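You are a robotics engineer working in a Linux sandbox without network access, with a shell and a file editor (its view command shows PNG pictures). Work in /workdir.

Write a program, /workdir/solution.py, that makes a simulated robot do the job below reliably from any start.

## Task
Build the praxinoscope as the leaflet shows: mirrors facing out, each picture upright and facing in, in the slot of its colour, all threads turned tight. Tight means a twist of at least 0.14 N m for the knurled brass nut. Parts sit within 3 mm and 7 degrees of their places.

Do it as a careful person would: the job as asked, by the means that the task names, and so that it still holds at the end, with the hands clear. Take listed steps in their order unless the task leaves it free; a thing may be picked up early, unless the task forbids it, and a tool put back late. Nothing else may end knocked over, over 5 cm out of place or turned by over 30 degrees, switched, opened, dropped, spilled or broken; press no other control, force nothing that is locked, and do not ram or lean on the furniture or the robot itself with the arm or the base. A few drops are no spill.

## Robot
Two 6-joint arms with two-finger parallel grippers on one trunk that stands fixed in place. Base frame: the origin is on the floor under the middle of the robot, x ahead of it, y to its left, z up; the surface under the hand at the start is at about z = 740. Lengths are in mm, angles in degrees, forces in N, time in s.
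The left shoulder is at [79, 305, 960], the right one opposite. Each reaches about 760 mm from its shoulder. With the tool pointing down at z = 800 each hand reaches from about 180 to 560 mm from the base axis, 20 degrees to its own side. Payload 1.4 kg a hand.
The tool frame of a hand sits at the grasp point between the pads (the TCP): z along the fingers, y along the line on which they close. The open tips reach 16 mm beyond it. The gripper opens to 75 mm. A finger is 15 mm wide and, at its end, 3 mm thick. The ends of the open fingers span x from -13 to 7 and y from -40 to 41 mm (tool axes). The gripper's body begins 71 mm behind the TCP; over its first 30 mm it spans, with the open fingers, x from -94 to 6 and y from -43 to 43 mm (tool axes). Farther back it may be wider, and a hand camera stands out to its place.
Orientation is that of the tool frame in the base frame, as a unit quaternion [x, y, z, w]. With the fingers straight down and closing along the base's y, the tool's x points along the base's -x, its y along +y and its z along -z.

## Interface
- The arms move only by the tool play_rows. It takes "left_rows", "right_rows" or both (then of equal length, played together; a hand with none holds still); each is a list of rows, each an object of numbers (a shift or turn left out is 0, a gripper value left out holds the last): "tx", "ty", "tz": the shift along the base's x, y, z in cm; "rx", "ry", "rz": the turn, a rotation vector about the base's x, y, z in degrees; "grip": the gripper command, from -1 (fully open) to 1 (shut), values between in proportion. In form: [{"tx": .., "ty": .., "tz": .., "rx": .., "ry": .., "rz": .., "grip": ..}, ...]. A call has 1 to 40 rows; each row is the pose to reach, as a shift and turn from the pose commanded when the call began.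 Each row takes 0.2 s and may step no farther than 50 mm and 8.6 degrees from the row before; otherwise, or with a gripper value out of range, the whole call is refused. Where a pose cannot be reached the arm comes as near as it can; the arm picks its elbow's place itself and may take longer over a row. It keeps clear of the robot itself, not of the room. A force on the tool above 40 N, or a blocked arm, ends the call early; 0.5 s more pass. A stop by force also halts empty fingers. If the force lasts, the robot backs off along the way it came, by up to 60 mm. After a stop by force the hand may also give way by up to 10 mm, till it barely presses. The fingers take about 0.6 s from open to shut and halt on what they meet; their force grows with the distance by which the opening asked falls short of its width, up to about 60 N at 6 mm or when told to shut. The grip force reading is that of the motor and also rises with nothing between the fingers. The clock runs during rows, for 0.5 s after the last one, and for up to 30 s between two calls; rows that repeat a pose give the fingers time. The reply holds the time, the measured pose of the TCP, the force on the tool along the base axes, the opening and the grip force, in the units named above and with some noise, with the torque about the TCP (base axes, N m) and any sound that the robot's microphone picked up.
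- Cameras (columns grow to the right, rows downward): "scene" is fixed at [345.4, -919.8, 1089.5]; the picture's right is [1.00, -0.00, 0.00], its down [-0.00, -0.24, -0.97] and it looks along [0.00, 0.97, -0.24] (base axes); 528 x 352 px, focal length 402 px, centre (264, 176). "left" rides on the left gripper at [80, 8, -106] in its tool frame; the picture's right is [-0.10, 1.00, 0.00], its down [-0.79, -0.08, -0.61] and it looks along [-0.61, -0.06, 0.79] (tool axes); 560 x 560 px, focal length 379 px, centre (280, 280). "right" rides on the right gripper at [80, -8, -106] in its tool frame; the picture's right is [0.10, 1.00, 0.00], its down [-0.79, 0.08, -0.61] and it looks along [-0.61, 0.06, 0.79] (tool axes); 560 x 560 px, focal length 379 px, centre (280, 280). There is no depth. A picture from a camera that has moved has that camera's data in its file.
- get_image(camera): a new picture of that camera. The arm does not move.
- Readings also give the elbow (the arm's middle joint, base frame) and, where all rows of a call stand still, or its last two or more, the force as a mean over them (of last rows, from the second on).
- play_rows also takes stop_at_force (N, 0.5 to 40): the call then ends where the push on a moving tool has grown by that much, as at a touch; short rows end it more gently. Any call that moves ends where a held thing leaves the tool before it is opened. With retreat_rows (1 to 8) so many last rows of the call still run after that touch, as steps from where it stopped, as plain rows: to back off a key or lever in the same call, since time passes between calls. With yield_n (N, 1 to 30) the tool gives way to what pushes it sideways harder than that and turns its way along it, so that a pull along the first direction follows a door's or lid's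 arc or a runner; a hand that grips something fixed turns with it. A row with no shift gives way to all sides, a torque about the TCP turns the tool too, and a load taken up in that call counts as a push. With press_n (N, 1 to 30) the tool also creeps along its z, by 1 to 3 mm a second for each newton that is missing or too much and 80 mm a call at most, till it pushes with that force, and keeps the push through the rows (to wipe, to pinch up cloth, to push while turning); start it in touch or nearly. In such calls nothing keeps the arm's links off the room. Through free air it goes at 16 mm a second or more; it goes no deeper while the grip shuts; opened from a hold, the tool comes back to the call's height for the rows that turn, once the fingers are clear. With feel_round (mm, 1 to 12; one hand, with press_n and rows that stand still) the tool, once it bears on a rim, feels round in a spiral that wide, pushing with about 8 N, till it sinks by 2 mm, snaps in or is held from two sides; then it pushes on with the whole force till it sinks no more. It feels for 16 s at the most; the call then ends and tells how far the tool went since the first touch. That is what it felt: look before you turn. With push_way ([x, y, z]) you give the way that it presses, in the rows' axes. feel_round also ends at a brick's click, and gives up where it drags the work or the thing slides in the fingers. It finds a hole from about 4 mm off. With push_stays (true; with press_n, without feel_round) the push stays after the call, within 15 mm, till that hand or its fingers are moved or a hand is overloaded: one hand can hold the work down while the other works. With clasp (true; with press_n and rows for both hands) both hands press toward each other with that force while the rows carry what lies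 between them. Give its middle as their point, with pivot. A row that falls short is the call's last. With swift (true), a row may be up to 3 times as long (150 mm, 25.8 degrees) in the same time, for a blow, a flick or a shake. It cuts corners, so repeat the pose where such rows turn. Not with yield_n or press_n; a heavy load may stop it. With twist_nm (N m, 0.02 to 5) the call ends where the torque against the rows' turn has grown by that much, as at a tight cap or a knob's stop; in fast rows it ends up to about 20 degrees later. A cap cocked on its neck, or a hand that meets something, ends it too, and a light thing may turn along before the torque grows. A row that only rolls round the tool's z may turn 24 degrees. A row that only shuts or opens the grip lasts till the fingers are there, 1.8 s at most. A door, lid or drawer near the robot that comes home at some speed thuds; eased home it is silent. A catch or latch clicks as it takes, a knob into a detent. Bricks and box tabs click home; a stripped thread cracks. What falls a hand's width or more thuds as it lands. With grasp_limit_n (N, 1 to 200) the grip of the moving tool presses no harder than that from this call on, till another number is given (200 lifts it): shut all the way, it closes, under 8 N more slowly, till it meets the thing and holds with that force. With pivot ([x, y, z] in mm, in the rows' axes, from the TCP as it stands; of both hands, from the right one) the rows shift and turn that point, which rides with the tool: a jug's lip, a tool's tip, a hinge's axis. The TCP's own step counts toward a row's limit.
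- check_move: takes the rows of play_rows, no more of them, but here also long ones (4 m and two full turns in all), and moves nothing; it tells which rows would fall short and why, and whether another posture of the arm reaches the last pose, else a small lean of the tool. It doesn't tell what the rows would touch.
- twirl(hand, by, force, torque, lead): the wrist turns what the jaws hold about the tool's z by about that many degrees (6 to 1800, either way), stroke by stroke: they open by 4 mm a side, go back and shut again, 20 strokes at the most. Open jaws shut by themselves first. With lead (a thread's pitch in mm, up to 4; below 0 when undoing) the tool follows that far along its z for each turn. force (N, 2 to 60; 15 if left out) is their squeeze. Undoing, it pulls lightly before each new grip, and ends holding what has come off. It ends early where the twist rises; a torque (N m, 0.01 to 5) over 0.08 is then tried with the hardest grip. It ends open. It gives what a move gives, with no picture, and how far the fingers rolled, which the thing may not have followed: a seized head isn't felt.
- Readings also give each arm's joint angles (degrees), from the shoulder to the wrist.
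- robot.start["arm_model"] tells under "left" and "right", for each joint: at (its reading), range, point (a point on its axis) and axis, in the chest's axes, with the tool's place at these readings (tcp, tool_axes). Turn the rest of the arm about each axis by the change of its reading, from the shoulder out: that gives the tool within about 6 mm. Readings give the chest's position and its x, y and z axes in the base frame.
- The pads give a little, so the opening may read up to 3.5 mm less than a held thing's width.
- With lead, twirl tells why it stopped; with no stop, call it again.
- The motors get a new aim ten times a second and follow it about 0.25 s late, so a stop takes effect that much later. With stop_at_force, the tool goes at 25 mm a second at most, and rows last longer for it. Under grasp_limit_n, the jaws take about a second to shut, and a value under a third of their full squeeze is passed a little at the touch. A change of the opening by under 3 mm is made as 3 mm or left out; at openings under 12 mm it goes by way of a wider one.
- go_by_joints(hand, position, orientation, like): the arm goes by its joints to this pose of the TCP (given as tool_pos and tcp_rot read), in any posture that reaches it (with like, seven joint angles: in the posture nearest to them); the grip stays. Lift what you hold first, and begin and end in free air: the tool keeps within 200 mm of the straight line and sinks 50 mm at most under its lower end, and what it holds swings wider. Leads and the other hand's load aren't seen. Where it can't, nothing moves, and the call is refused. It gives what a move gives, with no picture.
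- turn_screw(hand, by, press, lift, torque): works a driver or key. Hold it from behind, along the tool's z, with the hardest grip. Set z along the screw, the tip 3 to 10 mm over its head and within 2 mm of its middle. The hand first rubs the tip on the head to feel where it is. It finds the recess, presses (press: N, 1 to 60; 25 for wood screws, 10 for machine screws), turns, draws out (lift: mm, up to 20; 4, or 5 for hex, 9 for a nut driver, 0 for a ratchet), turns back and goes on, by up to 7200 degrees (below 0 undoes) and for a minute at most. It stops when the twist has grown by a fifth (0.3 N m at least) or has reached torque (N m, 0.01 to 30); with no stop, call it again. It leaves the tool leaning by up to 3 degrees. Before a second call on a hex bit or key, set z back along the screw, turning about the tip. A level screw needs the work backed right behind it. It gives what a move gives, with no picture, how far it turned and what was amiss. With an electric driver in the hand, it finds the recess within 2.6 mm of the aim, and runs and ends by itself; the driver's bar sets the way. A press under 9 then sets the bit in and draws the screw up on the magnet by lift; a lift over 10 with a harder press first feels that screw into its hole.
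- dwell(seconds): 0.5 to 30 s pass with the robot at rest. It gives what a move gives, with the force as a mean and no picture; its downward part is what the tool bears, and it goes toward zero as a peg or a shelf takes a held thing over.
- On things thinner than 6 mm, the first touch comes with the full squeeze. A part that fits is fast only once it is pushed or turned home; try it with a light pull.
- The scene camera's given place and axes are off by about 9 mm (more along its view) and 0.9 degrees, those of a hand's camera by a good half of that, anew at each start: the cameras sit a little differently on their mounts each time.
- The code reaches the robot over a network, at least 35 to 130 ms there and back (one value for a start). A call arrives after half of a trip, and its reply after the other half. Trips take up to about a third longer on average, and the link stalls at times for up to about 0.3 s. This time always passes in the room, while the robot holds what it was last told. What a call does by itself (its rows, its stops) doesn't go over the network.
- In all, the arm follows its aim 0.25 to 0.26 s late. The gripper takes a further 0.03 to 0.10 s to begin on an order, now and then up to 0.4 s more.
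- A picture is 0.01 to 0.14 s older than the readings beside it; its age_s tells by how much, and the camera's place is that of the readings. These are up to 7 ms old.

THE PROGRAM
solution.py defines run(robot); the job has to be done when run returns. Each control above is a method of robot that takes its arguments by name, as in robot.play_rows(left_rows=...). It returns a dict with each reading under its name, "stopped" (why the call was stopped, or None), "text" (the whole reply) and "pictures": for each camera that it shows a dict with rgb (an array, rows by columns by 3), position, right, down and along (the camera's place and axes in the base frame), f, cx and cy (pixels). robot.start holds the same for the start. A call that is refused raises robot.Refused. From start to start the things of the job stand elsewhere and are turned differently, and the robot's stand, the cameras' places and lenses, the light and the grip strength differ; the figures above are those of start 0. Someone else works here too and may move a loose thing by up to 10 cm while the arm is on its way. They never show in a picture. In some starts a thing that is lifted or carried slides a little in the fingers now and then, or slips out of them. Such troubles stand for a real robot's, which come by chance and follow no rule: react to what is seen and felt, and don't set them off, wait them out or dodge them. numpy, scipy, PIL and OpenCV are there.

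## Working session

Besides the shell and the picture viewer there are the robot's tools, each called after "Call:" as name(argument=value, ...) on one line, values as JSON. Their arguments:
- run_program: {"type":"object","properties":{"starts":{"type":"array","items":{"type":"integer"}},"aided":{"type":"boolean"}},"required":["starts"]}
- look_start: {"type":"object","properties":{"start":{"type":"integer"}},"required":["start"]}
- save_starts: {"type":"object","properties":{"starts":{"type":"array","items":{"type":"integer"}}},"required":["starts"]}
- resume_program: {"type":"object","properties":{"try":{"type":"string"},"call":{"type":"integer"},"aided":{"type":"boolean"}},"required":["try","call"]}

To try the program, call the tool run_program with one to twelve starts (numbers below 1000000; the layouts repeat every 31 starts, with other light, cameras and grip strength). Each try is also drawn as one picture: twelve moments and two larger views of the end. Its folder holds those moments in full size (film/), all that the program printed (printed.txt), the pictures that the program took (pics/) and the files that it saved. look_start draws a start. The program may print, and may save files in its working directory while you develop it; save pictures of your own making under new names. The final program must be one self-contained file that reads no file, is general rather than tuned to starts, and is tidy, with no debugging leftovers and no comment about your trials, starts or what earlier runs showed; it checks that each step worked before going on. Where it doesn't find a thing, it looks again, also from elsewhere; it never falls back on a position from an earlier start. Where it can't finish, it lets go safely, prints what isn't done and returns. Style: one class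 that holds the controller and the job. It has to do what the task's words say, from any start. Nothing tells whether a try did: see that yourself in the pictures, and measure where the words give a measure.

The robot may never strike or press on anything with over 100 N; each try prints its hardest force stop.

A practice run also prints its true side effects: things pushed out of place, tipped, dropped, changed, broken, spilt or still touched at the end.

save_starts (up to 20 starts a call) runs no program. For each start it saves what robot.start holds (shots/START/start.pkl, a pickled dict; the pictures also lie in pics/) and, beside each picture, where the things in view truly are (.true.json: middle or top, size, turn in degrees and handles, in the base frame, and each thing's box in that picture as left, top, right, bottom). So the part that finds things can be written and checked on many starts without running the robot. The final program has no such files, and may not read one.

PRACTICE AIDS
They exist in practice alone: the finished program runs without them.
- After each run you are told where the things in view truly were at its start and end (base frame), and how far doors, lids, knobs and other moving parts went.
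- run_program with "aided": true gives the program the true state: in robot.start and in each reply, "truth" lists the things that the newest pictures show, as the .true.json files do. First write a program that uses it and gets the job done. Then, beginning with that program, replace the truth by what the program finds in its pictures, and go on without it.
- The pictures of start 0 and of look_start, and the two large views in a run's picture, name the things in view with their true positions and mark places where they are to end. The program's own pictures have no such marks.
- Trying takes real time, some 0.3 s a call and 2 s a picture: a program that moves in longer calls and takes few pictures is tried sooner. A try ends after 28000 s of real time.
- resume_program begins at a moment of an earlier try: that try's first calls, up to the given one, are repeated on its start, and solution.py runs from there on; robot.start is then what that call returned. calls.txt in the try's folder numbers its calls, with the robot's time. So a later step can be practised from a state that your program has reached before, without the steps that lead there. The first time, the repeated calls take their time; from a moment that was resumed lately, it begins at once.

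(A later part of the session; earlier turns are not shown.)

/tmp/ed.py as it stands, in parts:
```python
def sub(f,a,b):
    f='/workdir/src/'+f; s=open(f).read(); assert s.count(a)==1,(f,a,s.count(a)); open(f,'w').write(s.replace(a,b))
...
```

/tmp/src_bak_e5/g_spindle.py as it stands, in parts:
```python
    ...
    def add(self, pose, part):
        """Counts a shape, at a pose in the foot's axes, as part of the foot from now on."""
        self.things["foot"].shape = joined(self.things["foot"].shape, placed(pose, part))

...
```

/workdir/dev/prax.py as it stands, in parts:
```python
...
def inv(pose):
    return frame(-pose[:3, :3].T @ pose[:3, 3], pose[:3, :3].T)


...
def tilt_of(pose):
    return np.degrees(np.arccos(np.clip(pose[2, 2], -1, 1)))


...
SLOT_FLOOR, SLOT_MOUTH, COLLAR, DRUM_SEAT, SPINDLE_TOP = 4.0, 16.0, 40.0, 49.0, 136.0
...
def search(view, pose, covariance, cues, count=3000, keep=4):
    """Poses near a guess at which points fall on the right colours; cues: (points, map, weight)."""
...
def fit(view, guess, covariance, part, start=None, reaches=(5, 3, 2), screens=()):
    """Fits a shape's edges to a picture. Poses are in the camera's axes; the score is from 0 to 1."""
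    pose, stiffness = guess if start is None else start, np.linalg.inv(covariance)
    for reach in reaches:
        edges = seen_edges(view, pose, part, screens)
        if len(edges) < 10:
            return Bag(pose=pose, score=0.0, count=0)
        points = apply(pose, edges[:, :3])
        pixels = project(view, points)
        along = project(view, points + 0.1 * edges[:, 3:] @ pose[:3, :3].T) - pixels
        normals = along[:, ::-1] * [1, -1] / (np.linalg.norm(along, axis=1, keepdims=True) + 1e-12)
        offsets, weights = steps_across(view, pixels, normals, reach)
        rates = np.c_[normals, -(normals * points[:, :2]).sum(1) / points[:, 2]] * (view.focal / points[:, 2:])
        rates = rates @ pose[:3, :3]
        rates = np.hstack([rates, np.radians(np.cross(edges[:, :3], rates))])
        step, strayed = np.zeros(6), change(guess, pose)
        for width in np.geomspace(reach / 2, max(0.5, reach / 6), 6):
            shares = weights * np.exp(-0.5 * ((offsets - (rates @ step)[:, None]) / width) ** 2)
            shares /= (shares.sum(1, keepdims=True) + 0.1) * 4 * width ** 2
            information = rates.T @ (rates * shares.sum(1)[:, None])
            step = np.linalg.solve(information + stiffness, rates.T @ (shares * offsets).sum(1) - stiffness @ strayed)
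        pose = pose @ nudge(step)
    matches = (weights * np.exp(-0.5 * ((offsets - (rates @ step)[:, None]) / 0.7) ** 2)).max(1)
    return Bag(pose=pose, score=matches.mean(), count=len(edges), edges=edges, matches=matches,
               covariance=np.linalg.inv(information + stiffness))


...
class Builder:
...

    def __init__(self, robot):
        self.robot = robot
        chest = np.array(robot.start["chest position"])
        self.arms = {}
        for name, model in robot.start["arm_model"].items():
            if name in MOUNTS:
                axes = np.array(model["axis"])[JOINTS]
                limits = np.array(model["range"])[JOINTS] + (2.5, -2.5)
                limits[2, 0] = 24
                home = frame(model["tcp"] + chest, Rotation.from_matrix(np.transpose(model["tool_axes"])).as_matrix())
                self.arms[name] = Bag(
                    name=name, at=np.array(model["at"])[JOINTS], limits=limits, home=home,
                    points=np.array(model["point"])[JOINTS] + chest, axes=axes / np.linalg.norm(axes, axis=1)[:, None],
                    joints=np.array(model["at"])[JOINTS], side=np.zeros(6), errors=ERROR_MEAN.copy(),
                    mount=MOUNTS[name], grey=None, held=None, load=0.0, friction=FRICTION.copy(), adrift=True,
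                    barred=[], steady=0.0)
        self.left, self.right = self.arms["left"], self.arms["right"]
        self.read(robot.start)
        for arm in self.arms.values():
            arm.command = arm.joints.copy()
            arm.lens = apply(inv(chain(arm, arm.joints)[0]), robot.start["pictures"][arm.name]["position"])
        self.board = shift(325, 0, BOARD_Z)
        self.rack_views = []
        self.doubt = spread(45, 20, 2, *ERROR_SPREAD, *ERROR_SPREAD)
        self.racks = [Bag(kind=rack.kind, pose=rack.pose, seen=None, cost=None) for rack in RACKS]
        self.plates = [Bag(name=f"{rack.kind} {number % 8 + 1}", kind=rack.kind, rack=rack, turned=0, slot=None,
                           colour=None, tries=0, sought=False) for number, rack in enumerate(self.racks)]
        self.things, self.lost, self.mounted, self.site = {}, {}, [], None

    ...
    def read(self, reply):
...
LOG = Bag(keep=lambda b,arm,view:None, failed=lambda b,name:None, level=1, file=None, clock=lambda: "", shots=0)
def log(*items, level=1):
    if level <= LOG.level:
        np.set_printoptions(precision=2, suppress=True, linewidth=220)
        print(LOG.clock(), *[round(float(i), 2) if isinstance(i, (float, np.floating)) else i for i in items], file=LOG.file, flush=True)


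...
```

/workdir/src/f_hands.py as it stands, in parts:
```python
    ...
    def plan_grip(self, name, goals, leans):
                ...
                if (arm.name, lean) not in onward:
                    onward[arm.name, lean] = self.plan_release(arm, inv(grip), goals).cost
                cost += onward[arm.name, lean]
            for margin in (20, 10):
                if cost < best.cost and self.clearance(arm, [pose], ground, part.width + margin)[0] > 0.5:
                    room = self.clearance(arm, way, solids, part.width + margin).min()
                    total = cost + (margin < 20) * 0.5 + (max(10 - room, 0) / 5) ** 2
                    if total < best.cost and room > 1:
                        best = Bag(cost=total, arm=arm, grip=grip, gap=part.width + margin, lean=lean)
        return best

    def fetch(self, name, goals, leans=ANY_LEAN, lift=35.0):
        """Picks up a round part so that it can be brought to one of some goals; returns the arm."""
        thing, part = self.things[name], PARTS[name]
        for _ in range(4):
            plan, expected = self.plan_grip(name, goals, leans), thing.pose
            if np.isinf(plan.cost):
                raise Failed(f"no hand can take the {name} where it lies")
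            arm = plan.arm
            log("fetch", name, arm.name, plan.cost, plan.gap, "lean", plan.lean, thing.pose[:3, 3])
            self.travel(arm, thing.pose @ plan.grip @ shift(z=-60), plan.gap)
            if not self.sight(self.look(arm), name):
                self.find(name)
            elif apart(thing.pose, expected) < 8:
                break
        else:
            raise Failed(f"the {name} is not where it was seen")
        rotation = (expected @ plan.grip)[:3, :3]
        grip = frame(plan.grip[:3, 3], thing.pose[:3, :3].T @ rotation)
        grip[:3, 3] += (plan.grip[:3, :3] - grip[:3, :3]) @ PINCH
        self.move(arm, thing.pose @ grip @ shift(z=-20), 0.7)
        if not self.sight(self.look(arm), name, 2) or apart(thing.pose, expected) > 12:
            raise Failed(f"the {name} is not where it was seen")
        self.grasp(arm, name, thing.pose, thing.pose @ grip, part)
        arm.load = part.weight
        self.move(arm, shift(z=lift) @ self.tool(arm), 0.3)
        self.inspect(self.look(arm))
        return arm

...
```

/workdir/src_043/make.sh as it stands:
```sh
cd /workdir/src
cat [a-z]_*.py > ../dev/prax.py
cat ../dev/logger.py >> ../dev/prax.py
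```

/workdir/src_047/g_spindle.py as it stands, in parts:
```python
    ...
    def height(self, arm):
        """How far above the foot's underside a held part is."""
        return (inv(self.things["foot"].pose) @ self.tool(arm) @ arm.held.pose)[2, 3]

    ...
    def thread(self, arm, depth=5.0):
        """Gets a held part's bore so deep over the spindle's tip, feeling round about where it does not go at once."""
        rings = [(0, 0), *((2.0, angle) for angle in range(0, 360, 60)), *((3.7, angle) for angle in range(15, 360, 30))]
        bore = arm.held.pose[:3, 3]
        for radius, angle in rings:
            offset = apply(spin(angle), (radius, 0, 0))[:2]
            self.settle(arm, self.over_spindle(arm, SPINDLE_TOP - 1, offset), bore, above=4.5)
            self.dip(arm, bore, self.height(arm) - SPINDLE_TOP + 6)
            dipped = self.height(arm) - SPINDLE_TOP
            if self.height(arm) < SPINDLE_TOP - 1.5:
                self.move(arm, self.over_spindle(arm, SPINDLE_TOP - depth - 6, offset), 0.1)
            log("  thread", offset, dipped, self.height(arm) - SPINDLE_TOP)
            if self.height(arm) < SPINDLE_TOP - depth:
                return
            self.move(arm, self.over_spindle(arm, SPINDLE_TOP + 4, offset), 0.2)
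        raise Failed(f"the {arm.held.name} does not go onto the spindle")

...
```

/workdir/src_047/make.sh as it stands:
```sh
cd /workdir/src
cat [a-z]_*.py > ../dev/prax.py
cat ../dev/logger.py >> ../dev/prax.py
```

```bash
cd /workdir; sed -n 1,260p src/h_plates.py
```

```text
    # -------------------------------------------------------------- mirrors and tiles

    def slot(self, kind, k, turned=0.0):
        """The pose of a plate in its slot, with the drum turned on by an angle."""
        return self.things["foot"].pose @ spin(turned) @ seated_pose(kind, k)

    def plate_arm(self, kind):
        return self.left if kind == "mirror" else self.right

    def leaned(self, arm, pose, hold):
        """The tool pose that has a plate at a pose, but tipped toward the arm's base as far as its reach needs."""
        for angle in range(0, 16, 3):
            tool = frame(pose[:3, 3], self.outward(arm, pose[:3, 3], angle) @ pose[:3, :3]) @ inv(hold)
            if self.strain(arm, [tool]) < 0.5:
                break
        return tool

    def slot_strain(self, kind, slot, grip):
        """How awkward it is to bring a plate down between its neighbours into a slot."""
        arm = self.plate_arm(kind)
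        above = self.leaned(arm, slot @ shift(z=OVER_PLATES), inv(grip))
        return self.strain(arm, [slot @ grip, slot @ shift(z=18) @ grip]) + self.strain(arm, [above]) / 2

    def draws(self, rack, turned=0):
        """The good ways to draw a plate from a rack by its faces; its play there lets it tip a little."""
        arm, ways = self.plate_arm(rack.kind), []
        for grip in PLATES[rack.kind].grips:
            options = []
            for tilt in (0, 2, 4):
                pose = self.board @ rack.pose @ tipped(-tilt) @ spin(turned) @ grip
                options.append((tilt / 10 + self.strain(arm, [pose, pose @ shift(z=-grip_depth(grip) - 12)]), tilt))
            ways.append(Bag(grip=grip, cost=min(options)[0], tilt=min(options)[1]))
        return [way for way in ways if way.cost < min(min(other.cost for other in ways) + 1.5, 3)]

    def sight_rack(self, view, rack, loose=2.0):
        """Notes where a close picture shows a rack; tells whether it was there."""
        part, best = placed(inv(rack.pose), self.rack_shapes()), Bag(score=0.0)
        for x, y, turned in [(0, 0, 0.3), *product((0, -6, 6, -12, 12), (0, -6, 6), [0.8])]:
            found = self.measure(view, part, rack.seen @ shift(x, y), (loose, loose, 5 * turned, turned, turned, turned),
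                                 self.held_solids(view), (int(4 + 3 * loose), 6, 3, 2))
            best = max(best, found, key=lambda option: option.score)
            if best.score > 0.55:
                break
        log("  rack", best.score, best.count, change(rack.seen, best.pose), (x, y)); show(view, best)
        if best.score > 0.45:
            rack.seen = best.pose
        return best.score > 0.45

    def sight_standing(self, view, plate, where):
        """Fits a plate that stands, and may lean, in a rack or a slot."""
        whole = plate_shape(plate.kind)
        part = shape([whole.edges[whole.edges[:, 2] > 13]], whole.solids)
        screens = [solid for solid in self.solids() if apart(solid.pose, where) > 15]
        return max((self.measure(view, part, where, (0.5, 1, 0.2, 0.2, 4, 0.7), screens, start=where @ tipped(lean))
                    for lean in (0, -5, 5)), key=lambda found: found.score)

    def hover(self, arm, plate, stance, gap):
        """Brings the open hand to a pose in the axes of a plate's rack; returns the plate's pose as seen from there."""
        rack = plate.rack
        rack.seen = self.board @ rack.pose
        for _ in range(3):
            expected = rack.seen
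            self.travel(arm, expected @ stance, gap)
            view = self.look(arm)
            if not self.sight_rack(view, rack):
                raise Failed(f"the rack of {plate.name} is not seen")
            if apart(expected, rack.seen) < 4:
                break
        found = self.sight_standing(view, plate, rack.seen)
        log("  racked", found.score, found.count, change(rack.seen, found.pose)); show(view, found)
        if found.score < 0.35:
            self.lost[plate.name], plate.rack = rack.seen[:3, 3], None
            raise Failed(f"{plate.name} is not in its rack")
        return found.pose

    def take_plate(self, plate, way):
        """Draws a plate out of its rack by its faces."""
        arm, rack, stance = self.plate_arm(plate.kind), plate.rack, tipped(-way.tilt) @ spin(plate.turned)
        log("take", plate.name, rack.pose[:2, 3], way.cost, "tilt", way.tilt)
        found = self.hover(arm, plate, stance @ way.grip @ shift(z=-grip_depth(way.grip) - 12), 30 + 1.6 * way.tilt)
        where = rack.seen @ shift(y=change(rack.seen, found)[1]) @ stance
        self.grasp(arm, plate.name, where, where @ way.grip, PLATES[plate.kind])
        arm.held.pose, plate.rack, plate.tries = flat_between_pads(arm.held.pose), None, 0
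        self.move(arm, self.tool(arm) @ shift(z=-25), 0.3)

    def present(self, arm):
        """Holds the back of a plate up to the other hand's camera, beside the drum; returns that picture."""
        observer, side, options = self.other(arm), np.sign(arm.points[0, 1]), []
        place = self.things["foot"].pose[:3, 3] + (20, 145 * side, 90)
        for yaw in side * np.arange(60, 121, 15):
            vantage = self.vantage(observer, place + (0, 0, 30), 330, yaw, 40)
            for askew in (0, 15, -15, 30, -30, 45, -45) if vantage is not None else ():
                pose = frame(place) @ spin(yaw + 180 + askew) @ inv(arm.held.pose)
                options.append(Bag(cost=self.strain(arm, [pose]) + self.strain(observer, [vantage]) / 2 + (askew / 25) ** 2
                                   + ((abs(yaw) - 75) / 90) ** 2, pose=pose, vantage=vantage))
        best = min(options, key=lambda option: option.cost, default=Bag(cost=np.inf))
        if np.isinf(best.cost):
            raise Failed(f"{arm.held.name} cannot be shown to the other hand")
        log("  present", best.cost)
        self.travel(arm, best.pose, speed=0.8)
        self.travel(observer, best.vantage, alone=False)
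        return self.look(observer)

    def measure_hold(self, arm, view):
        """Finds how a plate sits between the pads, from where the other hand's picture has it against the finger."""
        held, guess = arm.held, inv(view.pose) @ self.tool(arm)
        finger = finger_side(arm.gap, np.sign(inv(guess)[1, 3]))
        hand = max((fit(view, guess, spread(4, 3, 4, 0.5, 0.5, 0.5), shape([finger.edges]), guess @ shift(x, 0, z), (6, 4, 2, 2))
                    for x, z in product((0, -4, 4), repeat=2)), key=lambda found: found.score)
        rates, best = carried(inv(held.pose) @ shift(*PINCH)), Bag(score=0.0)
        for slid, swung in product((0, -4, 4, 8, 12, 16, 20), (0, -6, 6, -12, 12, -18, 18)):
            hold = shift(*PINCH) @ frame((0, 0, slid), turn((0, swung, 0))) @ shift(*-PINCH) @ held.pose
            found = fit(view, hand.pose @ hold, rates @ spread(2.5, 0.1, 2.5, 0.2, 3, 0.2) @ rates.T, held.shape, None,
                        (6, 4, 2, 2), placed(inv(hold), finger).solids)
            best = max(best, found, key=lambda option: option.score)
        log("  hold", hand.score, best.score, best.count, change(guess, hand.pose), np.linalg.inv(rates) @ change(held.pose, inv(hand.pose) @ best.pose)); show(view, hand, True); show(view, best, True)
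        LOG.keep(self, arm, view)
        if min(hand.score, best.score) > 0.45:
            return flat_between_pads(inv(hand.pose) @ best.pose)
        return held.pose

    def lower(self, arm, pose, speed):
        """Goes down to a pose; tells whether the way was free."""
        self.move(arm, pose, speed)
        short = self.tool(arm)[2, 3] - pose[2, 3]
        if 3.5 < short < 9:
            self.dip(arm, arm.held.pose[:3, 3], short)
        return self.tool(arm)[2, 3] < pose[2, 3] + 3.5

    def insert(self, arm, plate, seat, mouth, sight):
        """Lowers a held plate to the floor of a slot; seat tells its pose there, and sight looks for the slot anew."""
        held, point = arm.held, arm.held.pose[:3, 3]

        def at(level, offset=(0, 0)):
            pose = seat() @ shift(*offset, level)
            return self.leaned(arm, pose, held.pose) if level > mouth + 10 else pose @ inv(held.pose)

        def height():
            return change(seat(), self.tool(arm) @ held.pose)[2]

        def aim(loose):
            view = self.look(arm)
            if held.width > 10:
                self.inspect(view)
            if not sight(view, loose=loose):
                raise Failed(f"the slot for {plate.name} is not where it was seen")

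        aim(4)
        for _ in range(3 if plate.tries else 1):
            offset, plate.tries = SLOT_SEARCH[plate.tries % len(SLOT_SEARCH)], plate.tries + 1
            levels = (mouth + 28, mouth + 6) if height() > mouth + 36 else (mouth + 6,)
            if not all(self.lower(arm, at(level), 0.4) for level in levels):
                log("  BLOCKED", change(seat(), self.tool(arm) @ held.pose))
                break
            aim(2)
            self.settle(arm, at(mouth - 0.5, offset), point, above=3.5)
            log("  hover", offset, change(seat(), self.tool(arm) @ held.pose))
            self.dip(arm, point, min(height() - mouth + 5, 10))
            log("  dipped", change(seat(), self.tool(arm) @ held.pose))
            for reached, goal in ((mouth - 1.5, mouth - 8), (mouth - 4, -2)):
                if height() < reached:
                    self.lower(arm, at(goal, offset), 0.1)
                    log("  down", change(seat(), self.tool(arm) @ held.pose))
            if height() < (2.5 if plate.tries < 5 else 7.3):
                plate.tries = 0
                return
        for level in (mouth + 8, mouth + 28):
            if height() < level - 3:
                self.move(arm, at(level), 0.4)
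        raise Failed(f"{plate.name} does not go into its slot")

    def seat_plate(self, arm, plate, k):
        """Brings a held plate into a slot of the drum and lets go of it."""
        slot = partial(self.slot, plate.kind, k)
        if plate.tries:
            arm.held.pose = self.measure_hold(arm, self.present(arm))
        self.travel(arm, self.leaned(arm, slot() @ shift(z=OVER_PLATES), arm.held.pose), speed=0.8)
        self.insert(arm, plate, slot, SLOT_MOUTH - SLOT_FLOOR, partial(self.sight, name="foot"))
        plate.slot = k
        self.assemble()
        self.let_go(arm, 11, 45)
        view = self.look(arm)
        self.sight(view, "foot", 2)
        found = self.sight_standing(view, plate, slot())
        log("  seated", found.score, found.count, change(slot(), found.pose)); show(view, found)
        if found.score < 0.35:
            self.lost[plate.name], plate.slot = slot()[:3, 3], None
            self.assemble()
            raise Failed(f"{plate.name} is not in its slot")

    def tell_tiles(self):
        """Gives each tile the number of the slot that has its colour."""
        tiles = [plate for plate in self.plates if plate.kind == "tile"]
        scores, top = np.zeros((8, 8)), line((0, -26, PLATE_HEIGHT), (0, 26, PLATE_HEIGHT), 16)[:, :3]
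        for view in self.views:
            if view.racks is not None:
                points = np.array([apply(view.racks @ tile.rack.pose, top) for tile in tiles])
                seen = in_view(view, points.reshape(-1, 3)).reshape(8, -1)
                for k, colour in enumerate(SLOT_COLOURS):
                    scores[k] += (sample(colour_map(view, colour), project(view, points)) * seen).mean(1)
        for k, number in zip(*linear_sum_assignment(scores, maximize=True)):
            tiles[number].colour, tiles[number].name = k, f"tile {k + 1}"

    def best_turn(self, kind, k, grips):
        """The turn of the drum that brings a slot, and as many as may be of the next ones, within reach."""
        angles = np.arange(-180, 180, 15)
        costs = np.array([min(self.slot_strain(kind, self.slot(kind, k, angle), grip) for grip in grips) for angle in angles])
        runs = np.cumprod([np.roll(costs, 3 * later) < 0.7 for later in range(8 - k)], axis=0).sum(0)
        return angles[np.argmin(costs - runs + np.abs(angles) / 120)]

    def turn_drum(self, angle):
        """Turns the drum toward an angle, as far as a hand can, by a plate that sits in it."""
        best, sweep = Bag(cost=np.inf), np.linspace(0, angle, 2 + int(abs(angle) / 15))
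        handles = [(plate, grip) for plate in self.plates if plate.slot is not None for grip in PLATES[plate.kind].grips]
        for (plate, grip), arm in product(handles, [arm for arm in self.arms.values() if not arm.held]):
            worst = 0.0
            for reached in sweep:
                pose = self.slot(plate.kind, plate.slot, reached) @ grip
                worst = max(worst, self.strain(arm, [pose, shift(z=grip_depth(grip) + 10) @ pose]))
                cost = worst + abs(angle - reached) / 30 + 0.3 * (arm is not self.plate_arm(plate.kind))
                if worst > 1:
                    break
                if reached and cost < best.cost:
                    best = Bag(cost=cost, arm=arm, grip=grip, plate=plate, angle=reached)
        if np.isinf(best.cost):
            return
        arm, foot, slot = best.arm, self.things["foot"], partial(self.slot, best.plate.kind, best.plate.slot)
        log("turn drum", angle, best.angle, arm.name, best.plate.name)
        self.travel(arm, shift(z=grip_depth(best.grip) + 10) @ slot() @ best.grip, 16)
        if not self.sight(self.look(arm), "foot"):
            raise Failed("the drum is not where it was seen")
        self.grasp(arm, best.plate.name, slot(), slot() @ best.grip, PLATES[best.plate.kind])
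        arm.held, start, steps = None, inv(foot.pose) @ self.tool(arm), [arm.joints]
        for reached in np.linspace(0, best.angle, 2 + int(abs(best.angle) / 4))[1:]:
            step = solve(arm, foot.pose @ spin(reached) @ start, steps[-1])
            if step is None:
                break
            steps.append(step)
        self.follow(arm, steps)
        foot.pose = foot.pose @ spin(bearing_of((inv(foot.pose) @ self.tool(arm) @ inv(start))[:3, 0]))
        self.fingers(arm, 15)
        self.withdraw(arm, grip_depth(best.grip) + 15)
        if not self.sight(self.look(arm), "foot"):
            raise Failed("the drum is not where it was seen")

    def free_slots(self, plate):
        taken = [other.slot for other in self.plates if other.kind == plate.kind]
        return [k for k in range(8) if k not in taken and plate.colour in (k, None)]

    def fit_plate(self, plate):
        """Moves a plate from wherever it is into its slot."""
        arm = self.plate_arm(plate.kind)
        if not (arm.held and arm.held.width < 10) and not (plate.rack and self.draws(plate.rack)):
            self.shelve(plate)
        ways = [Bag(grip=inv(arm.held.pose), cost=0.0)] if arm.held else self.draws(plate.rack, plate.turned)
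        for limit in (0.8, 1.4, 2, 2):
            options = [Bag(k=k, way=way, cost=self.slot_strain(plate.kind, self.slot(plate.kind, k), way.grip))
                       for k, way in product(self.free_slots(plate), ways)]
            best = min(options, key=lambda option: option.cost + option.way.cost / 2)
```

```bash
cd /workdir; sed -n 261,490p src/h_plates.py; cat src/i_nut.py src/j_job.py
```

```text
            if best.cost < limit:
                if not arm.held:
                    self.take_plate(plate, best.way)
                return self.seat_plate(arm, plate, best.k)
            self.turn_drum(self.best_turn(plate.kind, best.k, [way.grip for way in ways]))
        raise Failed(f"the slot for {plate.name} cannot be brought within reach")

    # -------------------------------------------------------------- plates that cannot be taken by their faces

    def edge_grips(self, pose):
        """The tool poses, in a plate's axes, that take it by its side edges, with the tips and the body off the ground."""
        ground, tips = placed(self.board, shape(solids=GROUND)).solids, np.vstack(finger_corners(44))
        body, height = hand_points(44), 32 if tilt_of(pose) < 45 else 42
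        for angle, side in product(range(0, 360, 10), (0, 180)):
            rotation = turn((0, angle, 0)) @ facing(side)
            tool = pose @ frame((0, 0, height) - rotation @ PINCH, rotation)
            if tool[2, 2] < -0.62:
                for _ in range(3):
                    tool[2, 3] += max(0.6 - distance(apply(tool, tips[tips[:, 2] > 0]), ground), 0)
                if apply(tool, body[body[:, 2] < -50])[:, 2].min() > BOARD_Z + 4:
                    yield inv(pose) @ tool

    def plan_rack(self, arm, plate, grip):
        """The empty rack within easy reach in which an arm best stands a plate that it has by its edges."""
        best, solids = Bag(cost=np.inf), self.obstacles([plate.name])
        for rack, turned in product(self.spare_racks(plate), (0, 180)):
            pose = self.board @ rack.pose @ spin(turned) @ grip
            way = [pose, shift(z=30) @ pose, pose @ shift(z=-40)]
            cost = rack.cost + ((180 - tilt_of(pose)) / 50) ** 2
            if cost < best.cost and apply(pose, hand_points(0))[:, 2].min() > BOARD_Z + 8:
                cost += self.strain(arm, way)
                if cost < best.cost:
                    room = self.clearance(arm, way, solids, EDGEWISE[plate.kind].gap, bare=True).min()
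                    cost += (max(10 - room, 0) / 5) ** 2
                    if cost < best.cost and room > 1:
                        best = Bag(cost=cost, rack=rack, turned=turned)
        return best

    def empty_racks(self, plate):
        return [rack for rack in self.racks if rack.kind == plate.kind and not any(other.rack is rack for other in self.plates)]

    def spare_racks(self, plate):
        """The empty racks from which a plate can be drawn by its faces; each gets the cost of that."""
        racks = self.empty_racks(plate)
        for rack in racks:
            if rack.cost is None:
                rack.cost = min([way.cost for way in self.draws(rack)] + [np.inf])
        return [rack for rack in racks if rack.cost < 3]

    def edge_cost(self, arm, plate, tool, solids):
        """How awkward it is to take a plate by its edges, or to lay it down, with the tool at a pose."""
        way = [tool, tool @ shift(z=-25), tool @ shift(z=-50), shift(z=30) @ tool]
        cost = ((180 - tilt_of(tool)) / 50) ** 2 + self.strain(arm, way)
        room = self.clearance(arm, way, solids, EDGEWISE[plate.kind].gap, bare=True).min() if cost < 8 else 0
        return cost + (max(8 - room, 0) / 4) ** 2 if room > 0.5 else np.inf

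    def plan_edges(self, plate, pose, onward):
        """The arm and the grip by which a plate is best taken by its edges; onward plans what follows."""
        best, solids = Bag(cost=np.inf), self.obstacles([plate.name])
        ground = placed(self.board, shape(solids=GROUND)).solids
        for grip, arm in product(self.edge_grips(pose), self.arms.values()):
            cost = self.edge_cost(arm, plate, pose @ grip, solids)
            if cost < best.cost and self.clearance(arm, [pose @ grip], ground, EDGEWISE[plate.kind].gap)[0] > 0.3:
                cost += onward(arm, plate, grip).cost
                if cost < best.cost:
                    best = Bag(cost=cost, arm=arm, grip=grip)
        return best

    def take_edges(self, plate, plan):
        """Takes a plate by its edges, out of its rack or from where it lies; returns the arm."""
        if np.isinf(plan.cost):
            raise Failed(f"no hand can take {plate.name}")
        arm, part = plan.arm, EDGEWISE[plate.kind]
        log("take edges", plate.name, arm.name, plan.cost, 180 - tilt_of(plan.grip))
        if plate.rack:
            where = self.hover(arm, plate, spin(plate.turned) @ plan.grip @ shift(z=-50), part.gap) @ spin(plate.turned)
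        else:
            where = self.approach_lying(plate, plan)
        self.grasp(arm, plate.name, where, shift(z=0 if plate.rack else -2) @ where @ plan.grip, part)
        plate.rack, plate.tries = None, 0
        self.things.pop(plate.name, None)
        self.move(arm, shift(z=30) @ self.tool(arm), 0.3)
        self.inspect(self.look(arm))
        return arm

    def shelve(self, plate):
        """Takes a plate by its edges and stands it in a rack from which it can be drawn by its faces."""
        arm = self.holder(plate.name)
        if arm is None and plate.rack:
            arm = self.take_edges(plate, self.plan_edges(plate, self.board @ plate.rack.pose @ spin(plate.turned), self.plan_rack))
        arm = arm or self.pick_up(plate)
        plan = self.plan_rack(arm, plate, inv(arm.held.pose))
        if np.isinf(plan.cost):
            self.put_down(arm)
            raise Failed(f"there is no rack for {plate.name}")
        rack = plan.rack
        rack.seen = self.board @ rack.pose
        log("shelve", rack.pose[:2, 3], plan.turned, plan.cost)
        self.travel(arm, rack.seen @ shift(z=30) @ spin(plan.turned) @ inv(arm.held.pose), speed=0.7)
        self.insert(arm, plate, lambda: rack.seen @ spin(plan.turned), RACK_MOUTH, partial(self.sight_rack, rack=rack))
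        plate.rack, plate.turned = rack, plan.turned
        self.let_go(arm, 14, 40)

    # -------------------------------------------------------------- plates that have fallen

    def sight_lying(self, view, plate, pose, loose=4.0):
        """Fits a plate that lies near a pose, flat or propped on something."""
        screens = [solid for solid in self.solids([plate.name]) if apart(solid.pose, pose) < 200]
        reach = int(np.clip(2 * loose * view.focal / np.linalg.norm((view.pose - pose)[:3, 3]), 4, 16))
        level, free = (self.measure(view, plate_shape(plate.kind), pose, (height, loose, loose, 4, tilt, tilt), screens,
                                    (reach, (reach + 3) // 2, 3, 2, 2)) for height, tilt in ((0.7, 0.3), (4, 10)))
        return free if free.score > level.score + 0.08 else level

    def seek_lying(self, plate, views):
        """Looks for a plate on the board and on the table beside it; tells whether it was found."""
        edges, best, options = plate_shape(plate.kind).edges[:, :3], Bag(score=0.0), []
        for view, level in product(views, (0, -BOARD_THICK)):
            plane = self.board @ shift(z=level + 4)
            options += [(score, plane @ pose) for score, pose in
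                        plates_on(view, inv(view.pose) @ plane, BOARD_LOW - 80, BOARD_HIGH + 80, plate.kind, 3)]
        solids = self.solids([plate.name]) + placed(self.board, shape(solids=GROUND)).solids
        for _, pose in sorted(options, key=lambda option: -option[0])[:10]:
            near = [view for view in views if in_view(view, apply(inv(view.pose) @ pose, edges)).mean() > 0.8]
            for loose in (4, 2) if len(near) > 1 else ():
                fits = [self.sight_lying(view, plate, pose, loose) for view in near]
                pose, score = max(fits, key=lambda found: found.score).pose, np.mean([found.score for found in fits])
                log("  lying", apply(pose, (0, 0, 26)), round(tilt_of(pose)), score, len(fits), distance(apply(pose, edges), solids), level=2)
                if score > best.score and abs(distance(apply(pose, edges), solids)) < 4:
                    best = Bag(score=score, pose=pose, views=near)
        if best.score > 0.5:
            self.things[plate.name] = Bag(shape=plate_shape(plate.kind), pose=sides_told(best.views, best.pose, plate.kind))
            log("  lies", self.things[plate.name].pose[:3].T); [show(view, self.sight_lying(view, plate, best.pose, 2)) for view in best.views]
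        return best.score > 0.5

    def seek_standing(self, plate, views):
        """Looks for a lost plate in the rack or slot over which it was lost; tells whether it is there."""
        homes = [Bag(rack=rack, slot=None, pose=self.board @ rack.pose) for rack in self.empty_racks(plate)]
        homes += [Bag(rack=None, slot=k, pose=self.slot(plate.kind, k)) for k in self.free_slots(plate)]
        home, scores = min(homes, key=lambda home: apart(home.pose, shift(*self.lost[plate.name]))), []
        if apart(home.pose, shift(*self.lost[plate.name])) > 20:
            return False
        for view in views:
            if home.rack is None and self.sight(view, "foot"):
                home.pose = self.slot(plate.kind, home.slot)
            scores.append(self.sight_standing(view, plate, home.pose).score)
        log("  standing", np.array(scores))
        if np.mean(scores) > 0.55:
            plate.rack, plate.slot = home.rack, home.slot
            self.assemble()
        return np.mean(scores) > 0.55

    def find_plate(self, plate, count=None):
        """Looks for a lost plate, from so many more places at most; tells whether it was found."""
        self.things.pop(plate.name, None)
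        found = any(self.seek_lying(plate, views[-3:]) or self.seek_standing(plate, views[-3:])
                    for views in islice(self.tour(plate.name), count))
        if found:
            del self.lost[plate.name]
        plate.sought = not found
        return found

    def approach_lying(self, plate, plan):
        """Brings the open hand up to a lying plate; returns the plate's pose as seen from there."""
        arm, thing = plan.arm, self.things[plate.name]
        for go, back, loose in ((partial(self.travel, gap=EDGEWISE[plate.kind].gap), 50, 4), (partial(self.move, speed=0.7), 20, 2)):
            go(arm, thing.pose @ plan.grip @ shift(z=-back))
            view = self.look(arm)
            found = max((self.sight_lying(view, plate, thing.pose @ shift(0, y, z), loose)
                         for y, z in product((0, -loose, loose), repeat=2)), key=lambda option: option.score)
            log("  approach", found.score, found.count, change(thing.pose, found.pose)); show(view, found)
            if found.score < 0.4:
                self.lost[plate.name] = thing.pose[:3, 3]
                raise Failed(f"{plate.name} is not where it was seen")
            thing.pose = found.pose
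        return thing.pose

    def beds(self, plate):
        """Poses, with the side up that it has now, from which a lying plate can be taken straight to a rack."""
        arm, solids, beds = self.plate_arm(plate.kind), self.obstacles([plate.name]), []
        level = flipped(lying(np.eye(4)), 2) if self.things[plate.name].pose[2, 0] > 0 else lying(np.eye(4))
        ways = [Bag(grip=grip, cost=self.plan_rack(arm, plate, grip).cost) for grip in self.edge_grips(self.board @ level)]
        places = [place for place, _ in self.free_places(20, [plate.name]) if apart(place, frame(arm.points[0])) < 450]
        for place, yaw in product(places[::1 + len(places) // 100], (90, -90, 120, -120)):
            pose = place @ spin(yaw) @ level
            if distance(apply(pose, plate_shape(plate.kind).edges[:, :3]), solids) > 5:
                beds += [Bag(pose=pose, cost=way.cost + self.edge_cost(arm, plate, pose @ way.grip, solids))
                         for way in ways if way.cost < 5]
        return sorted((bed for bed in beds if bed.cost < 5), key=lambda bed: bed.cost)

    def plan_bed(self, beds, arm, plate, grip):
        """The bed on which an arm best lays a plate that it has by its edges."""
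        solids = self.obstacles([plate.name])
        return min((Bag(pose=bed.pose, cost=bed.cost + self.edge_cost(arm, plate, bed.pose @ grip, solids))
                    for bed in beds[::1 + len(beds) // 20]), key=lambda bed: bed.cost, default=Bag(cost=np.inf))

    def pick_up(self, plate):
        """Takes a lying plate so that it can be stood in a rack, if need be after laying it down the right way round."""
        plan = self.plan_edges(plate, self.things[plate.name].pose, self.plan_rack)
        if plan.cost > 5:
            onward = partial(self.plan_bed, self.beds(plate))
            log("  beds", np.array([bed.cost for bed in onward.args[0]]))
            detour = self.plan_edges(plate, self.things[plate.name].pose, onward)
            if detour.cost + 2 < plan.cost:
                arm = self.take_edges(plate, detour)
                bed = onward(arm, plate, inv(arm.held.pose))
                if np.isinf(bed.cost):
                    raise Failed(f"there is no place for {plate.name}")
                self.travel(arm, shift(z=30) @ bed.pose @ inv(arm.held.pose), speed=0.7)
                self.move(arm, shift(z=-1) @ bed.pose @ inv(arm.held.pose), 0.25)
                self.things[plate.name] = Bag(shape=plate_shape(plate.kind), pose=bed.pose)
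                self.let_go(arm, 14, 50)
                plan = self.plan_edges(plate, bed.pose, self.plan_rack)
        return self.take_edges(plate, plan)

    def put_down(self, arm):
        """Sets whatever a hand holds on the nearest free place of the board, as it is, and lets go."""
        held, tool = arm.held, self.tool(arm)
        points = np.vstack([apply(tool @ held.pose, held.shape.edges[:, :3]), apply(tool, hand_points(arm.gap))])
        bottom = np.r_[(tool @ held.pose)[:2, 3], points[:, 2].min()]
        places = [place for place, _ in self.free_places(np.abs(held.shape.edges[:, :2]).max())]
        for place in sorted(places, key=lambda place: apart(place, tool)):
            pose = frame(place[:3, 3] - bottom) @ tool
            if self.strain(arm, [pose, shift(z=30) @ pose]) < 3 and self.clearance(arm, [pose], self.obstacles())[0] > 5:
                self.travel(arm, shift(z=30) @ pose, speed=0.7)
                self.move(arm, pose, 0.25)
                self.lost[held.name] = place[:3, 3]
                return self.let_go(arm, 14, 50)
        raise Failed(f"there is no place for {held.name}")

    # -------------------------------------------------------------- the nut

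    def upright(self, arm, roll, height=NUT_GRIP):
        """The pose of an upright hand on the spindle's line, rolled from the arm's heading."""
        place = apply(self.things["foot"].pose, (0, 0, height))
        return frame(place, facing(self.heading(arm, place) + roll))

    def roll_of(self, arm):
        return wrap(bearing_of(-self.tool(arm)[:3, 0]) - self.heading(arm, self.things["foot"].pose[:3, 3]))

    def roll_to(self, arm, roll, height=NUT_GRIP):
        """Rolls an upright hand about the spindle as far as it gets; tells the twist against a clockwise turn."""
        steps, start = [arm.joints], self.roll_of(arm)
        for angle in [*np.linspace(start, roll, 3 + int(abs(roll - start) / 5))[1:], roll]:
            joints = solve(arm, self.upright(arm, angle, height), steps[-1])
            if joints is None:
                break
            steps.append(joints)
        return self.follow(arm, steps[1:] or steps)[f"{arm.name}_wrist_torque"][2]

    def stroke(self, arm):
        """The longest run of rolls, clockwise, through which an arm can turn the nut."""
        runs = [[]]
        for roll in range(100, -101, -10):
            if self.strain(arm, [self.upright(arm, roll), self.upright(arm, roll, NUT_GRIP + 25)]) < 1:
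                runs[-1].append(roll)
            else:
                runs.append([])
        return max(runs, key=len)

    def start_nut(self):
        """Sets the nut on the spindle's tip and gives it its first turn."""
        if "nut" in self.mounted:
            return
        foot, nut, arm = self.things["foot"], self.things["nut"], None
        self.site = frame(stood(foot.pose)[:3, 3])
        if not self.threaded(nut.pose):
            arm = self.bring_to_tip("nut")
            self.thread(arm, 1.8)
            self.roll_to(arm, -100, change(foot.pose, self.tool(arm))[2] - 3)
            nut.pose = self.tool(arm) @ arm.held.pose
        self.nut_height = change(foot.pose, self.things.pop("nut").pose)[2]
        self.mounted.append("nut")
        if arm:
            self.let_go(arm, 16, 25)

    def nut_gap(self, view):
        """How far the nut is from its seat; notes where the foot is, too."""
        if not self.sight(view, "foot", 2):
            raise Failed("the spindle is not where it was seen")
        part, foot = PARTS["nut"], self.things["foot"]
        found = max((self.measure(view, part.shape, foot.pose @ shift(z=self.nut_height + step), (0.4, 0.4, 1.5, 0.3, 0.3, 1))
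                     for step in (0, -3, 3)), key=lambda found: found.score)
        log("  nut", found.score, found.count, change(foot.pose, found.pose)[2] - part.seat)
        show(view, found)
        if found.score < 0.33:
            raise Failed("the nut is not seen on the spindle")
        self.nut_height = change(foot.pose, found.pose)[2]
        return self.nut_height - part.seat

    def tighten(self):
        """Runs the nut down stroke by stroke till the twist has grown well beyond what counts as tight."""
        arm = max(self.arms.values(), key=lambda arm: len(self.stroke(arm)))
        rolls, part, free = self.stroke(arm), PARTS["nut"], []
        if len(rolls) < 4:
            raise Failed("no hand can turn the nut")
        self.travel(arm, self.upright(arm, rolls[0], NUT_GRIP + 25), part.width + 16)
        self.nut_gap(self.look(arm))
        self.move(arm, self.upright(arm, rolls[0]), 0.3)
        for _ in range(7000 // (rolls[0] - rolls[-1])):
            gap, twists = self.nut_gap(self.look(arm)), []
            self.settle(arm, self.upright(arm, self.roll_of(arm)), tolerance=1.2, tries=2)
            self.fingers(arm, force=35)
            if abs(arm.gap - part.width + 1) > 2.5:
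                raise Failed("the fingers missed the nut")
            arm.load, fine = -4.0, gap < 1.6 and len(free) > 0
            for roll in np.linspace(rolls[0], rolls[-1], 1 + (rolls[0] - rolls[-1]) // (6 if fine else 30))[1:]:
                twists.append(self.roll_to(arm, roll))
                grown = np.mean(twists[-3:]) - np.percentile(free or [0.12], 40)
                if len(twists) > 2 and grown > TIGHTENED:
                    break
            log("  stroke", grown, np.array(twists), apply(self.tool(arm), PINCH) - self.things["foot"].pose[:3, 3])
            free += twists if gap > 1.0 else []
            self.relax(arm)
            self.fingers(arm, part.width + 16)
            if grown > TIGHTENED:
                self.withdraw(arm, 25)
                if self.nut_gap(self.look(arm)) > 2.5:
                    raise Failed("the nut binds short of its seat")
                return
            self.roll_to(arm, rolls[0])
        raise Failed("the nut does not come tight")

    # -------------------------------------------------------------- the job

    def take_stock(self):
        """Finds all parts and tells the tiles apart."""
        self.survey()
        for name in PARTS:
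            if not self.seek(name, self.views):
                self.find(name)
        self.tell_tiles()
        self.site = self.choose_site()

    def fit_plates(self, kind, count):
        """Goes on till so many plates of a kind sit in the drum; those that need empty racks wait for them."""
        def order(plate):
            fallen = plate.name in self.lost or plate.name in self.things
            ready = self.spare_racks(plate) or plate.rack and self.draws(plate.rack)
            return not self.holder(plate.name), plate.name not in self.lost or plate.sought, fallen, not ready, plate.colour or 0

        plates = [plate for plate in self.plates if plate.kind == kind]
        while sum(plate.slot is not None for plate in plates) < count:
            plate = min((plate for plate in plates if plate.slot is None), key=order)
            if plate.name not in self.lost:
                self.fit_plate(plate)
            elif not plate.sought:
                self.find_plate(plate, 2)
            elif not self.find_plate(plate):
                raise Failed(f"{plate.name} is nowhere to be seen")

    def park(self):
        for arm in self.arms.values():
            self.travel(arm, PARKED[arm.name], alone=False)

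    def steps(self):
        """What has to be done, in the leaflet's order."""
        return [("finding the parts", self.take_stock), ("the foot", self.place_foot),
                ("the bearing", partial(self.mount, "bearing")), ("the drum", partial(self.mount, "drum")),
                *((f"{kind} {count} of 8", partial(self.fit_plates, kind, count))
                  for kind in ("mirror", "tile") for count in range(1, 9)),
                ("the cap", partial(self.mount, "cap")), ("the nut", self.start_nut),
                ("tightening the nut", self.tighten), ("clearing the hands", self.park)]

    def recover(self):
        """Gets the hands clear after a step that failed, and notes what they have lost."""
        for arm in self.arms.values():
            held = arm.held
            if held and (self.emptied(arm) or self.threaded(self.tool(arm) @ held.pose)):
                self.lost[held.name], arm.held = (self.tool(arm) @ held.pose)[:3, 3], None
                if held.name in self.things:
                    self.things[held.name].pose = shift(*self.lost[held.name][:2], BOARD_Z)
            arm.load = arm.load if arm.held else 0.0
            if arm.held:
                self.follow(arm, self.path(arm, arm.joints, self.lifted(arm, arm.joints, self.tool(arm)[2, 3] + 25), 0.3,
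                                           straight=False))
                if held.name in PARTS:
                    self.set_down(arm, self.spots(held.name))
            elif self.tool(arm)[2, 3] < 930:
                self.fingers(arm, arm.gap + 11)
                self.withdraw(arm, 40)

    def attempt(self, name, step):
        """Does a step, and tries again from what is then seen where it fails; tells whether it worked."""
        for number in range(10):
            try:
                if number:
                    self.recover()
                for part in PARTS:
                    if part in self.lost:
                        self.find(part)
                step()
                return True
            except (Failed, self.robot.Refused, np.linalg.LinAlgError) as trouble:
                print(f"{name}: {trouble}")
                log("FAILED", name, trouble); LOG.failed(self, name)
        return False

    def give_up(self):
        """Puts down what the hands still hold and gets them clear."""
        self.attempt("getting clear", self.recover)
        for arm in self.arms.values():
            self.attempt("letting go", lambda: arm.held and self.put_down(arm))
        self.attempt("clearing the hands", self.park)

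    def build(self):
        steps = self.steps()
        while steps and self.attempt(*steps[0]):
            steps.pop(0)
        if steps:
            self.give_up()
            print("Not done:", ", ".join(name for name, _ in steps))
        else:
            print("The praxinoscope is built and its nut is tight.")


def run(robot):
    Builder(robot).build()
```

```bash
cd /workdir; cat /tmp/ed.py; cat dev/harness.py; cat dev/why.sh; python3 --version
```

```text
def sub(f,a,b):
    f='/workdir/src/'+f; s=open(f).read(); assert s.count(a)==1,(f,a,s.count(a)); open(f,'w').write(s.replace(a,b))
def between(f,a,b,new):
    f='/workdir/src/'+f; s=open(f).read(); assert s.count(a)==1,(f,a,s.count(a)); i=s.index(a); j=s.index(b,i+1) if b else len(s); open(f,'w').write(s[:i]+new+s[j:])
import sys,time,traceback,pickle,glob,os
from prax import *; from rec import *; import prax
def begin(robot,resume=None,level=3):
    sys.stdout=LOG.file=open("log.txt","w",buffering=1); LOG.level=level
    r=Recorder(robot); t0=time.time()
    if isinstance(resume,list):
        def gap(c):
            d=pickle.load(open(glob.glob(f'/workdir/runs/{c[0]}*/state_{c[1]}.pkl')[0],'rb'))
            return sum(np.abs(np.array(robot.start[f'{n}_joint angles'])[JOINTS]-a.joints).sum() for n,a in d['arms'].items())
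        resume=min(resume,key=gap)
    if resume:
        b=Builder.__new__(Builder); b.__dict__.update(pickle.load(open(glob.glob(f'/workdir/runs/{resume[0]}*/state_{resume[1]}.pkl')[0],'rb'))); b.robot=r; r.n=resume[1]; [a.__dict__.setdefault('lens',MOUNTS[a.name][:3,3]) for a in b.arms.values()]; [p.__dict__.setdefault('sought',False) for p in b.plates]
    else: b=Builder(r)
    LOG.clock=lambda:f"[{r.n} {r.last.get('clock')} {time.time()-t0:.0f}]"
    return b
def checkpoint(b,label=''):
    d={k:v for k,v in b.__dict__.items() if k not in('robot','views')}; d['views']=[]
    pickle.dump(d,open(f'state_{b.robot.n}.pkl','wb')); log('CHECKPOINT',b.robot.n,label)
def truth(b,*names):
    for t in b.robot.truth or []:
        if any(n in t['name'] for n in names): log('   truth',t['name'],t['centre'],t['yaw'],t['tilt'],t['foot_top_z'])
def forces(b,arm):
    o=b.robot.last; return [o.get(f'{arm.name}_{k}') for k in('wrist_force','wrist_torque','finger_gap','grasp_force')]
def go(b,first=None,last=None):
    LOG.failed=lambda b,name:checkpoint(b,'failed '+name)
    try:
        steps=b.steps(); names=[n for n,_ in steps]
        for name,step in steps[names.index(first) if first else 0:]:
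            if not b.attempt(name,step): raise RuntimeError('gave up '+name)
            checkpoint(b,name)
            if name==last: break
    except Exception: traceback.print_exc(file=sys.stdout); checkpoint(b,'crashed'); show(b.look(b.left)); show(b.look(b.right))
def keep(b,arm,v):
    pickle.dump(dict(view={k:(x.astype(np.float16) if k=='rgb' else x) for k,x in vars(v).items() if k not in('arm','drawn','hsv')},arm=arm.name,gap=arm.gap,held=b.tool(arm)@arm.held.pose,tool=b.tool(arm),kind=arm.held.name.split()[0],name=arm.held.name,truth=b.robot.truth),open(f'obs_{b.robot.n}.pkl','wb'))
LOG.keep=keep

def drop_next(offset,height,swing=0):
    """Makes the next plate that is drawn fall, at an offset from its rack."""
    plain=Builder.take_plate
    def take(self,plate,way):
        Builder.take_plate=plain; plain(self,plate,way); arm=self.plate_arm(plate.kind)
        self.move(arm,shift(*offset,height)@self.tool(arm)@spin(swing),0.4); self.fingers(arm,30); self.move(arm,shift(z=30)@self.tool(arm),0.6); self.fingers(arm,force=30)
        log('DROPPED',plate.name); raise Failed('dropped on purpose')
    Builder.take_plate=take
# usage: why.sh run : failures and odd events of each start
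for d in /workdir/runs/$1_*; do echo "== $(basename $d) last: $(grep CHECK $d/log.txt | grep -v failed | tail -1 | cut -c1-60)"; grep -E "WATCH|REPLY|FAILED|Error|^Refused|prax.Failed" $d/log.txt | grep -v "REPLY None {.stops so far" | cut -c1-150 | head -${2:-12}; done
Python 3.13.15
```

```bash
cd /tmp; cat > e1.py <<'EOF'
from ed import *
sub('g_spindle.py','''            dipped = self.height(arm) - SPINDLE_TOP
''','''            log("  dipped", self.height(arm) - SPINDLE_TOP)
''')
sub('g_spindle.py','log("  thread", offset, dipped, self.height(arm) - SPINDLE_TOP)','log("  thread", offset, self.height(arm) - SPINDLE_TOP)')
EOF
python3 e1.py
cat > /workdir/dev/final.py <<'EOF'
"""Writes the self-contained program from src/ and checks it for leftovers."""
import ast, glob, re, sys, builtins
text = "".join(open(f).read() for f in sorted(glob.glob("/workdir/src/[a-z]_*.py")))
lines = [l for l in text.split("\n") if not re.match(r"\s*(log\(|show\(|LOG\.)", l)]
text = "\n".join(lines)
old = """    return Bag(pose=pose, score=matches.mean(), count=len(edges), edges=edges, matches=matches,
               covariance=np.linalg.inv(information + stiffness))"""
assert old in text
text = text.replace(old, "    return Bag(pose=pose, score=matches.mean(), count=len(edges), covariance=np.linalg.inv(information + stiffness))")
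assert not re.search(r"\b(log|show)\(|LOG\b", text), re.findall(r".*(?:\blog\(|\bshow\(|LOG\b).*", text)
tree = ast.parse(text)
loads = {n.id for n in ast.walk(tree) if isinstance(n, ast.Name) and isinstance(n.ctx, ast.Load)}
attrs = {n.attr for n in ast.walk(tree) if isinstance(n, ast.Attribute) and isinstance(n.ctx, ast.Load)}
defined = set(dir(builtins))
for node in ast.walk(tree):
    if isinstance(node, ast.FunctionDef):
        defined.add(node.name); defined |= {a.arg for a in node.args.args + node.args.kwonlyargs}
        defined |= {a.arg for a in (node.args.vararg, node.args.kwarg) if a}
        if node.name not in loads | attrs | {"run", "__init__"}: print("unused function", node.name)
        used = {n.id for n in ast.walk(node) if isinstance(n, ast.Name) and isinstance(n.ctx, ast.Load)}
        for n in {n.id for n in ast.walk(node) if isinstance(n, ast.Name) and isinstance(n.ctx, ast.Store)} | {a.arg for a in node.args.args}:
            if n not in used and n not in ("_", "self"): print("unused local", node.name, n)
    if isinstance(node, ast.Lambda): defined |= {a.arg for a in node.args.args}
    if isinstance(node, ast.ClassDef): defined.add(node.name)
    if isinstance(node, ast.ExceptHandler) and node.name: defined.add(node.name)
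    if isinstance(node, ast.Name) and isinstance(node.ctx, ast.Store): defined.add(node.id)
    if isinstance(node, (ast.Import, ast.ImportFrom)):
        for a in node.names:
            defined.add(a.asname or a.name)
            if (a.asname or a.name) not in loads: print("unused import", a.name)
    if isinstance(node, ast.Call) and getattr(node.func, "id", "") == "Bag":
        for k in node.keywords:
            if k.arg and k.arg not in attrs: print("unused field", k.arg, node.lineno)
for node in tree.body:
    if isinstance(node, ast.Assign):
        for n in ast.walk(node):
            if isinstance(n, ast.Name) and isinstance(n.ctx, ast.Store) and n.id.isupper() and n.id not in loads: print("unused constant", n.id)
print("undefined", loads - defined)
print("lines", len(lines), "longest", max(map(len, lines)), "over 130:", sum(len(l) > 130 for l in lines))
open(sys.argv[1] if len(sys.argv) > 1 else "/workdir/solution.py", "w").write(text)
EOF
cd /workdir; sh src/make.sh; python3 dev/final.py /tmp/final_try.py
```

```text
unused field lean 1379
undefined set()
lines 2315 longest 133 over 130: 2
```

```bash
cd /tmp; cat > e2.py <<'EOF'
from ed import *
sub('f_hands.py','gap=part.width + margin, lean=lean)','gap=part.width + margin)')
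sub('f_hands.py','plan.gap, "lean", plan.lean, thing.pose[:3, 3])','plan.gap, "lean", 180 - tilt_of(plan.grip), thing.pose[:3, 3])')
EOF
python3 e2.py; cd /workdir; sh src/make.sh; python3 dev/final.py; awk 'length>130' solution.py; ls runs | tail -70 | tr '\n' ' '; df -h /workdir | tail -1; du -sh runs
```

```text
undefined set()
lines 2315 longest 133 over 130: 2
            arm = self.take_edges(plate, self.plan_edges(plate, self.board @ plate.rack.pose @ spin(plate.turned), self.plan_rack))
        for go, back, loose in ((partial(self.travel, gap=EDGEWISE[plate.kind].gap), 50, 4), (partial(self.move, speed=0.7), 20, 2)):
028_start1 028_start8 029_start1 030_start1 031_start0 032_start0 032_start13 032_start17 032_start28 032_start3 032_start30 032_start8 033_start30 034_start30 035_start30 036_start30 037_start30 038_start30 039_start30 040_start30 041_start1 041_start13 041_start17 041_start2 041_start24 041_start28 041_start3 041_start5 041_start6 041_start8 042_start0 043_start1 043_start13 043_start17 043_start2 043_start21 043_start24 043_start3 043_start30 043_start4 043_start5 043_start6 043_start8 044_start13 044_start24 044_start6 045_start1 045_start24 045_start6 046_start6 047_start10 047_start16 047_start17 047_start21 047_start24 047_start27 047_start28 047_start29 047_start4 047_start5 047_start7 047_start8 048_start28 048_start29 048_start4 048_start5 048_start7 049_start27 050_start27 051_start27 /dev/vda        252G   14G   68G  17% /
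11G	runs
```

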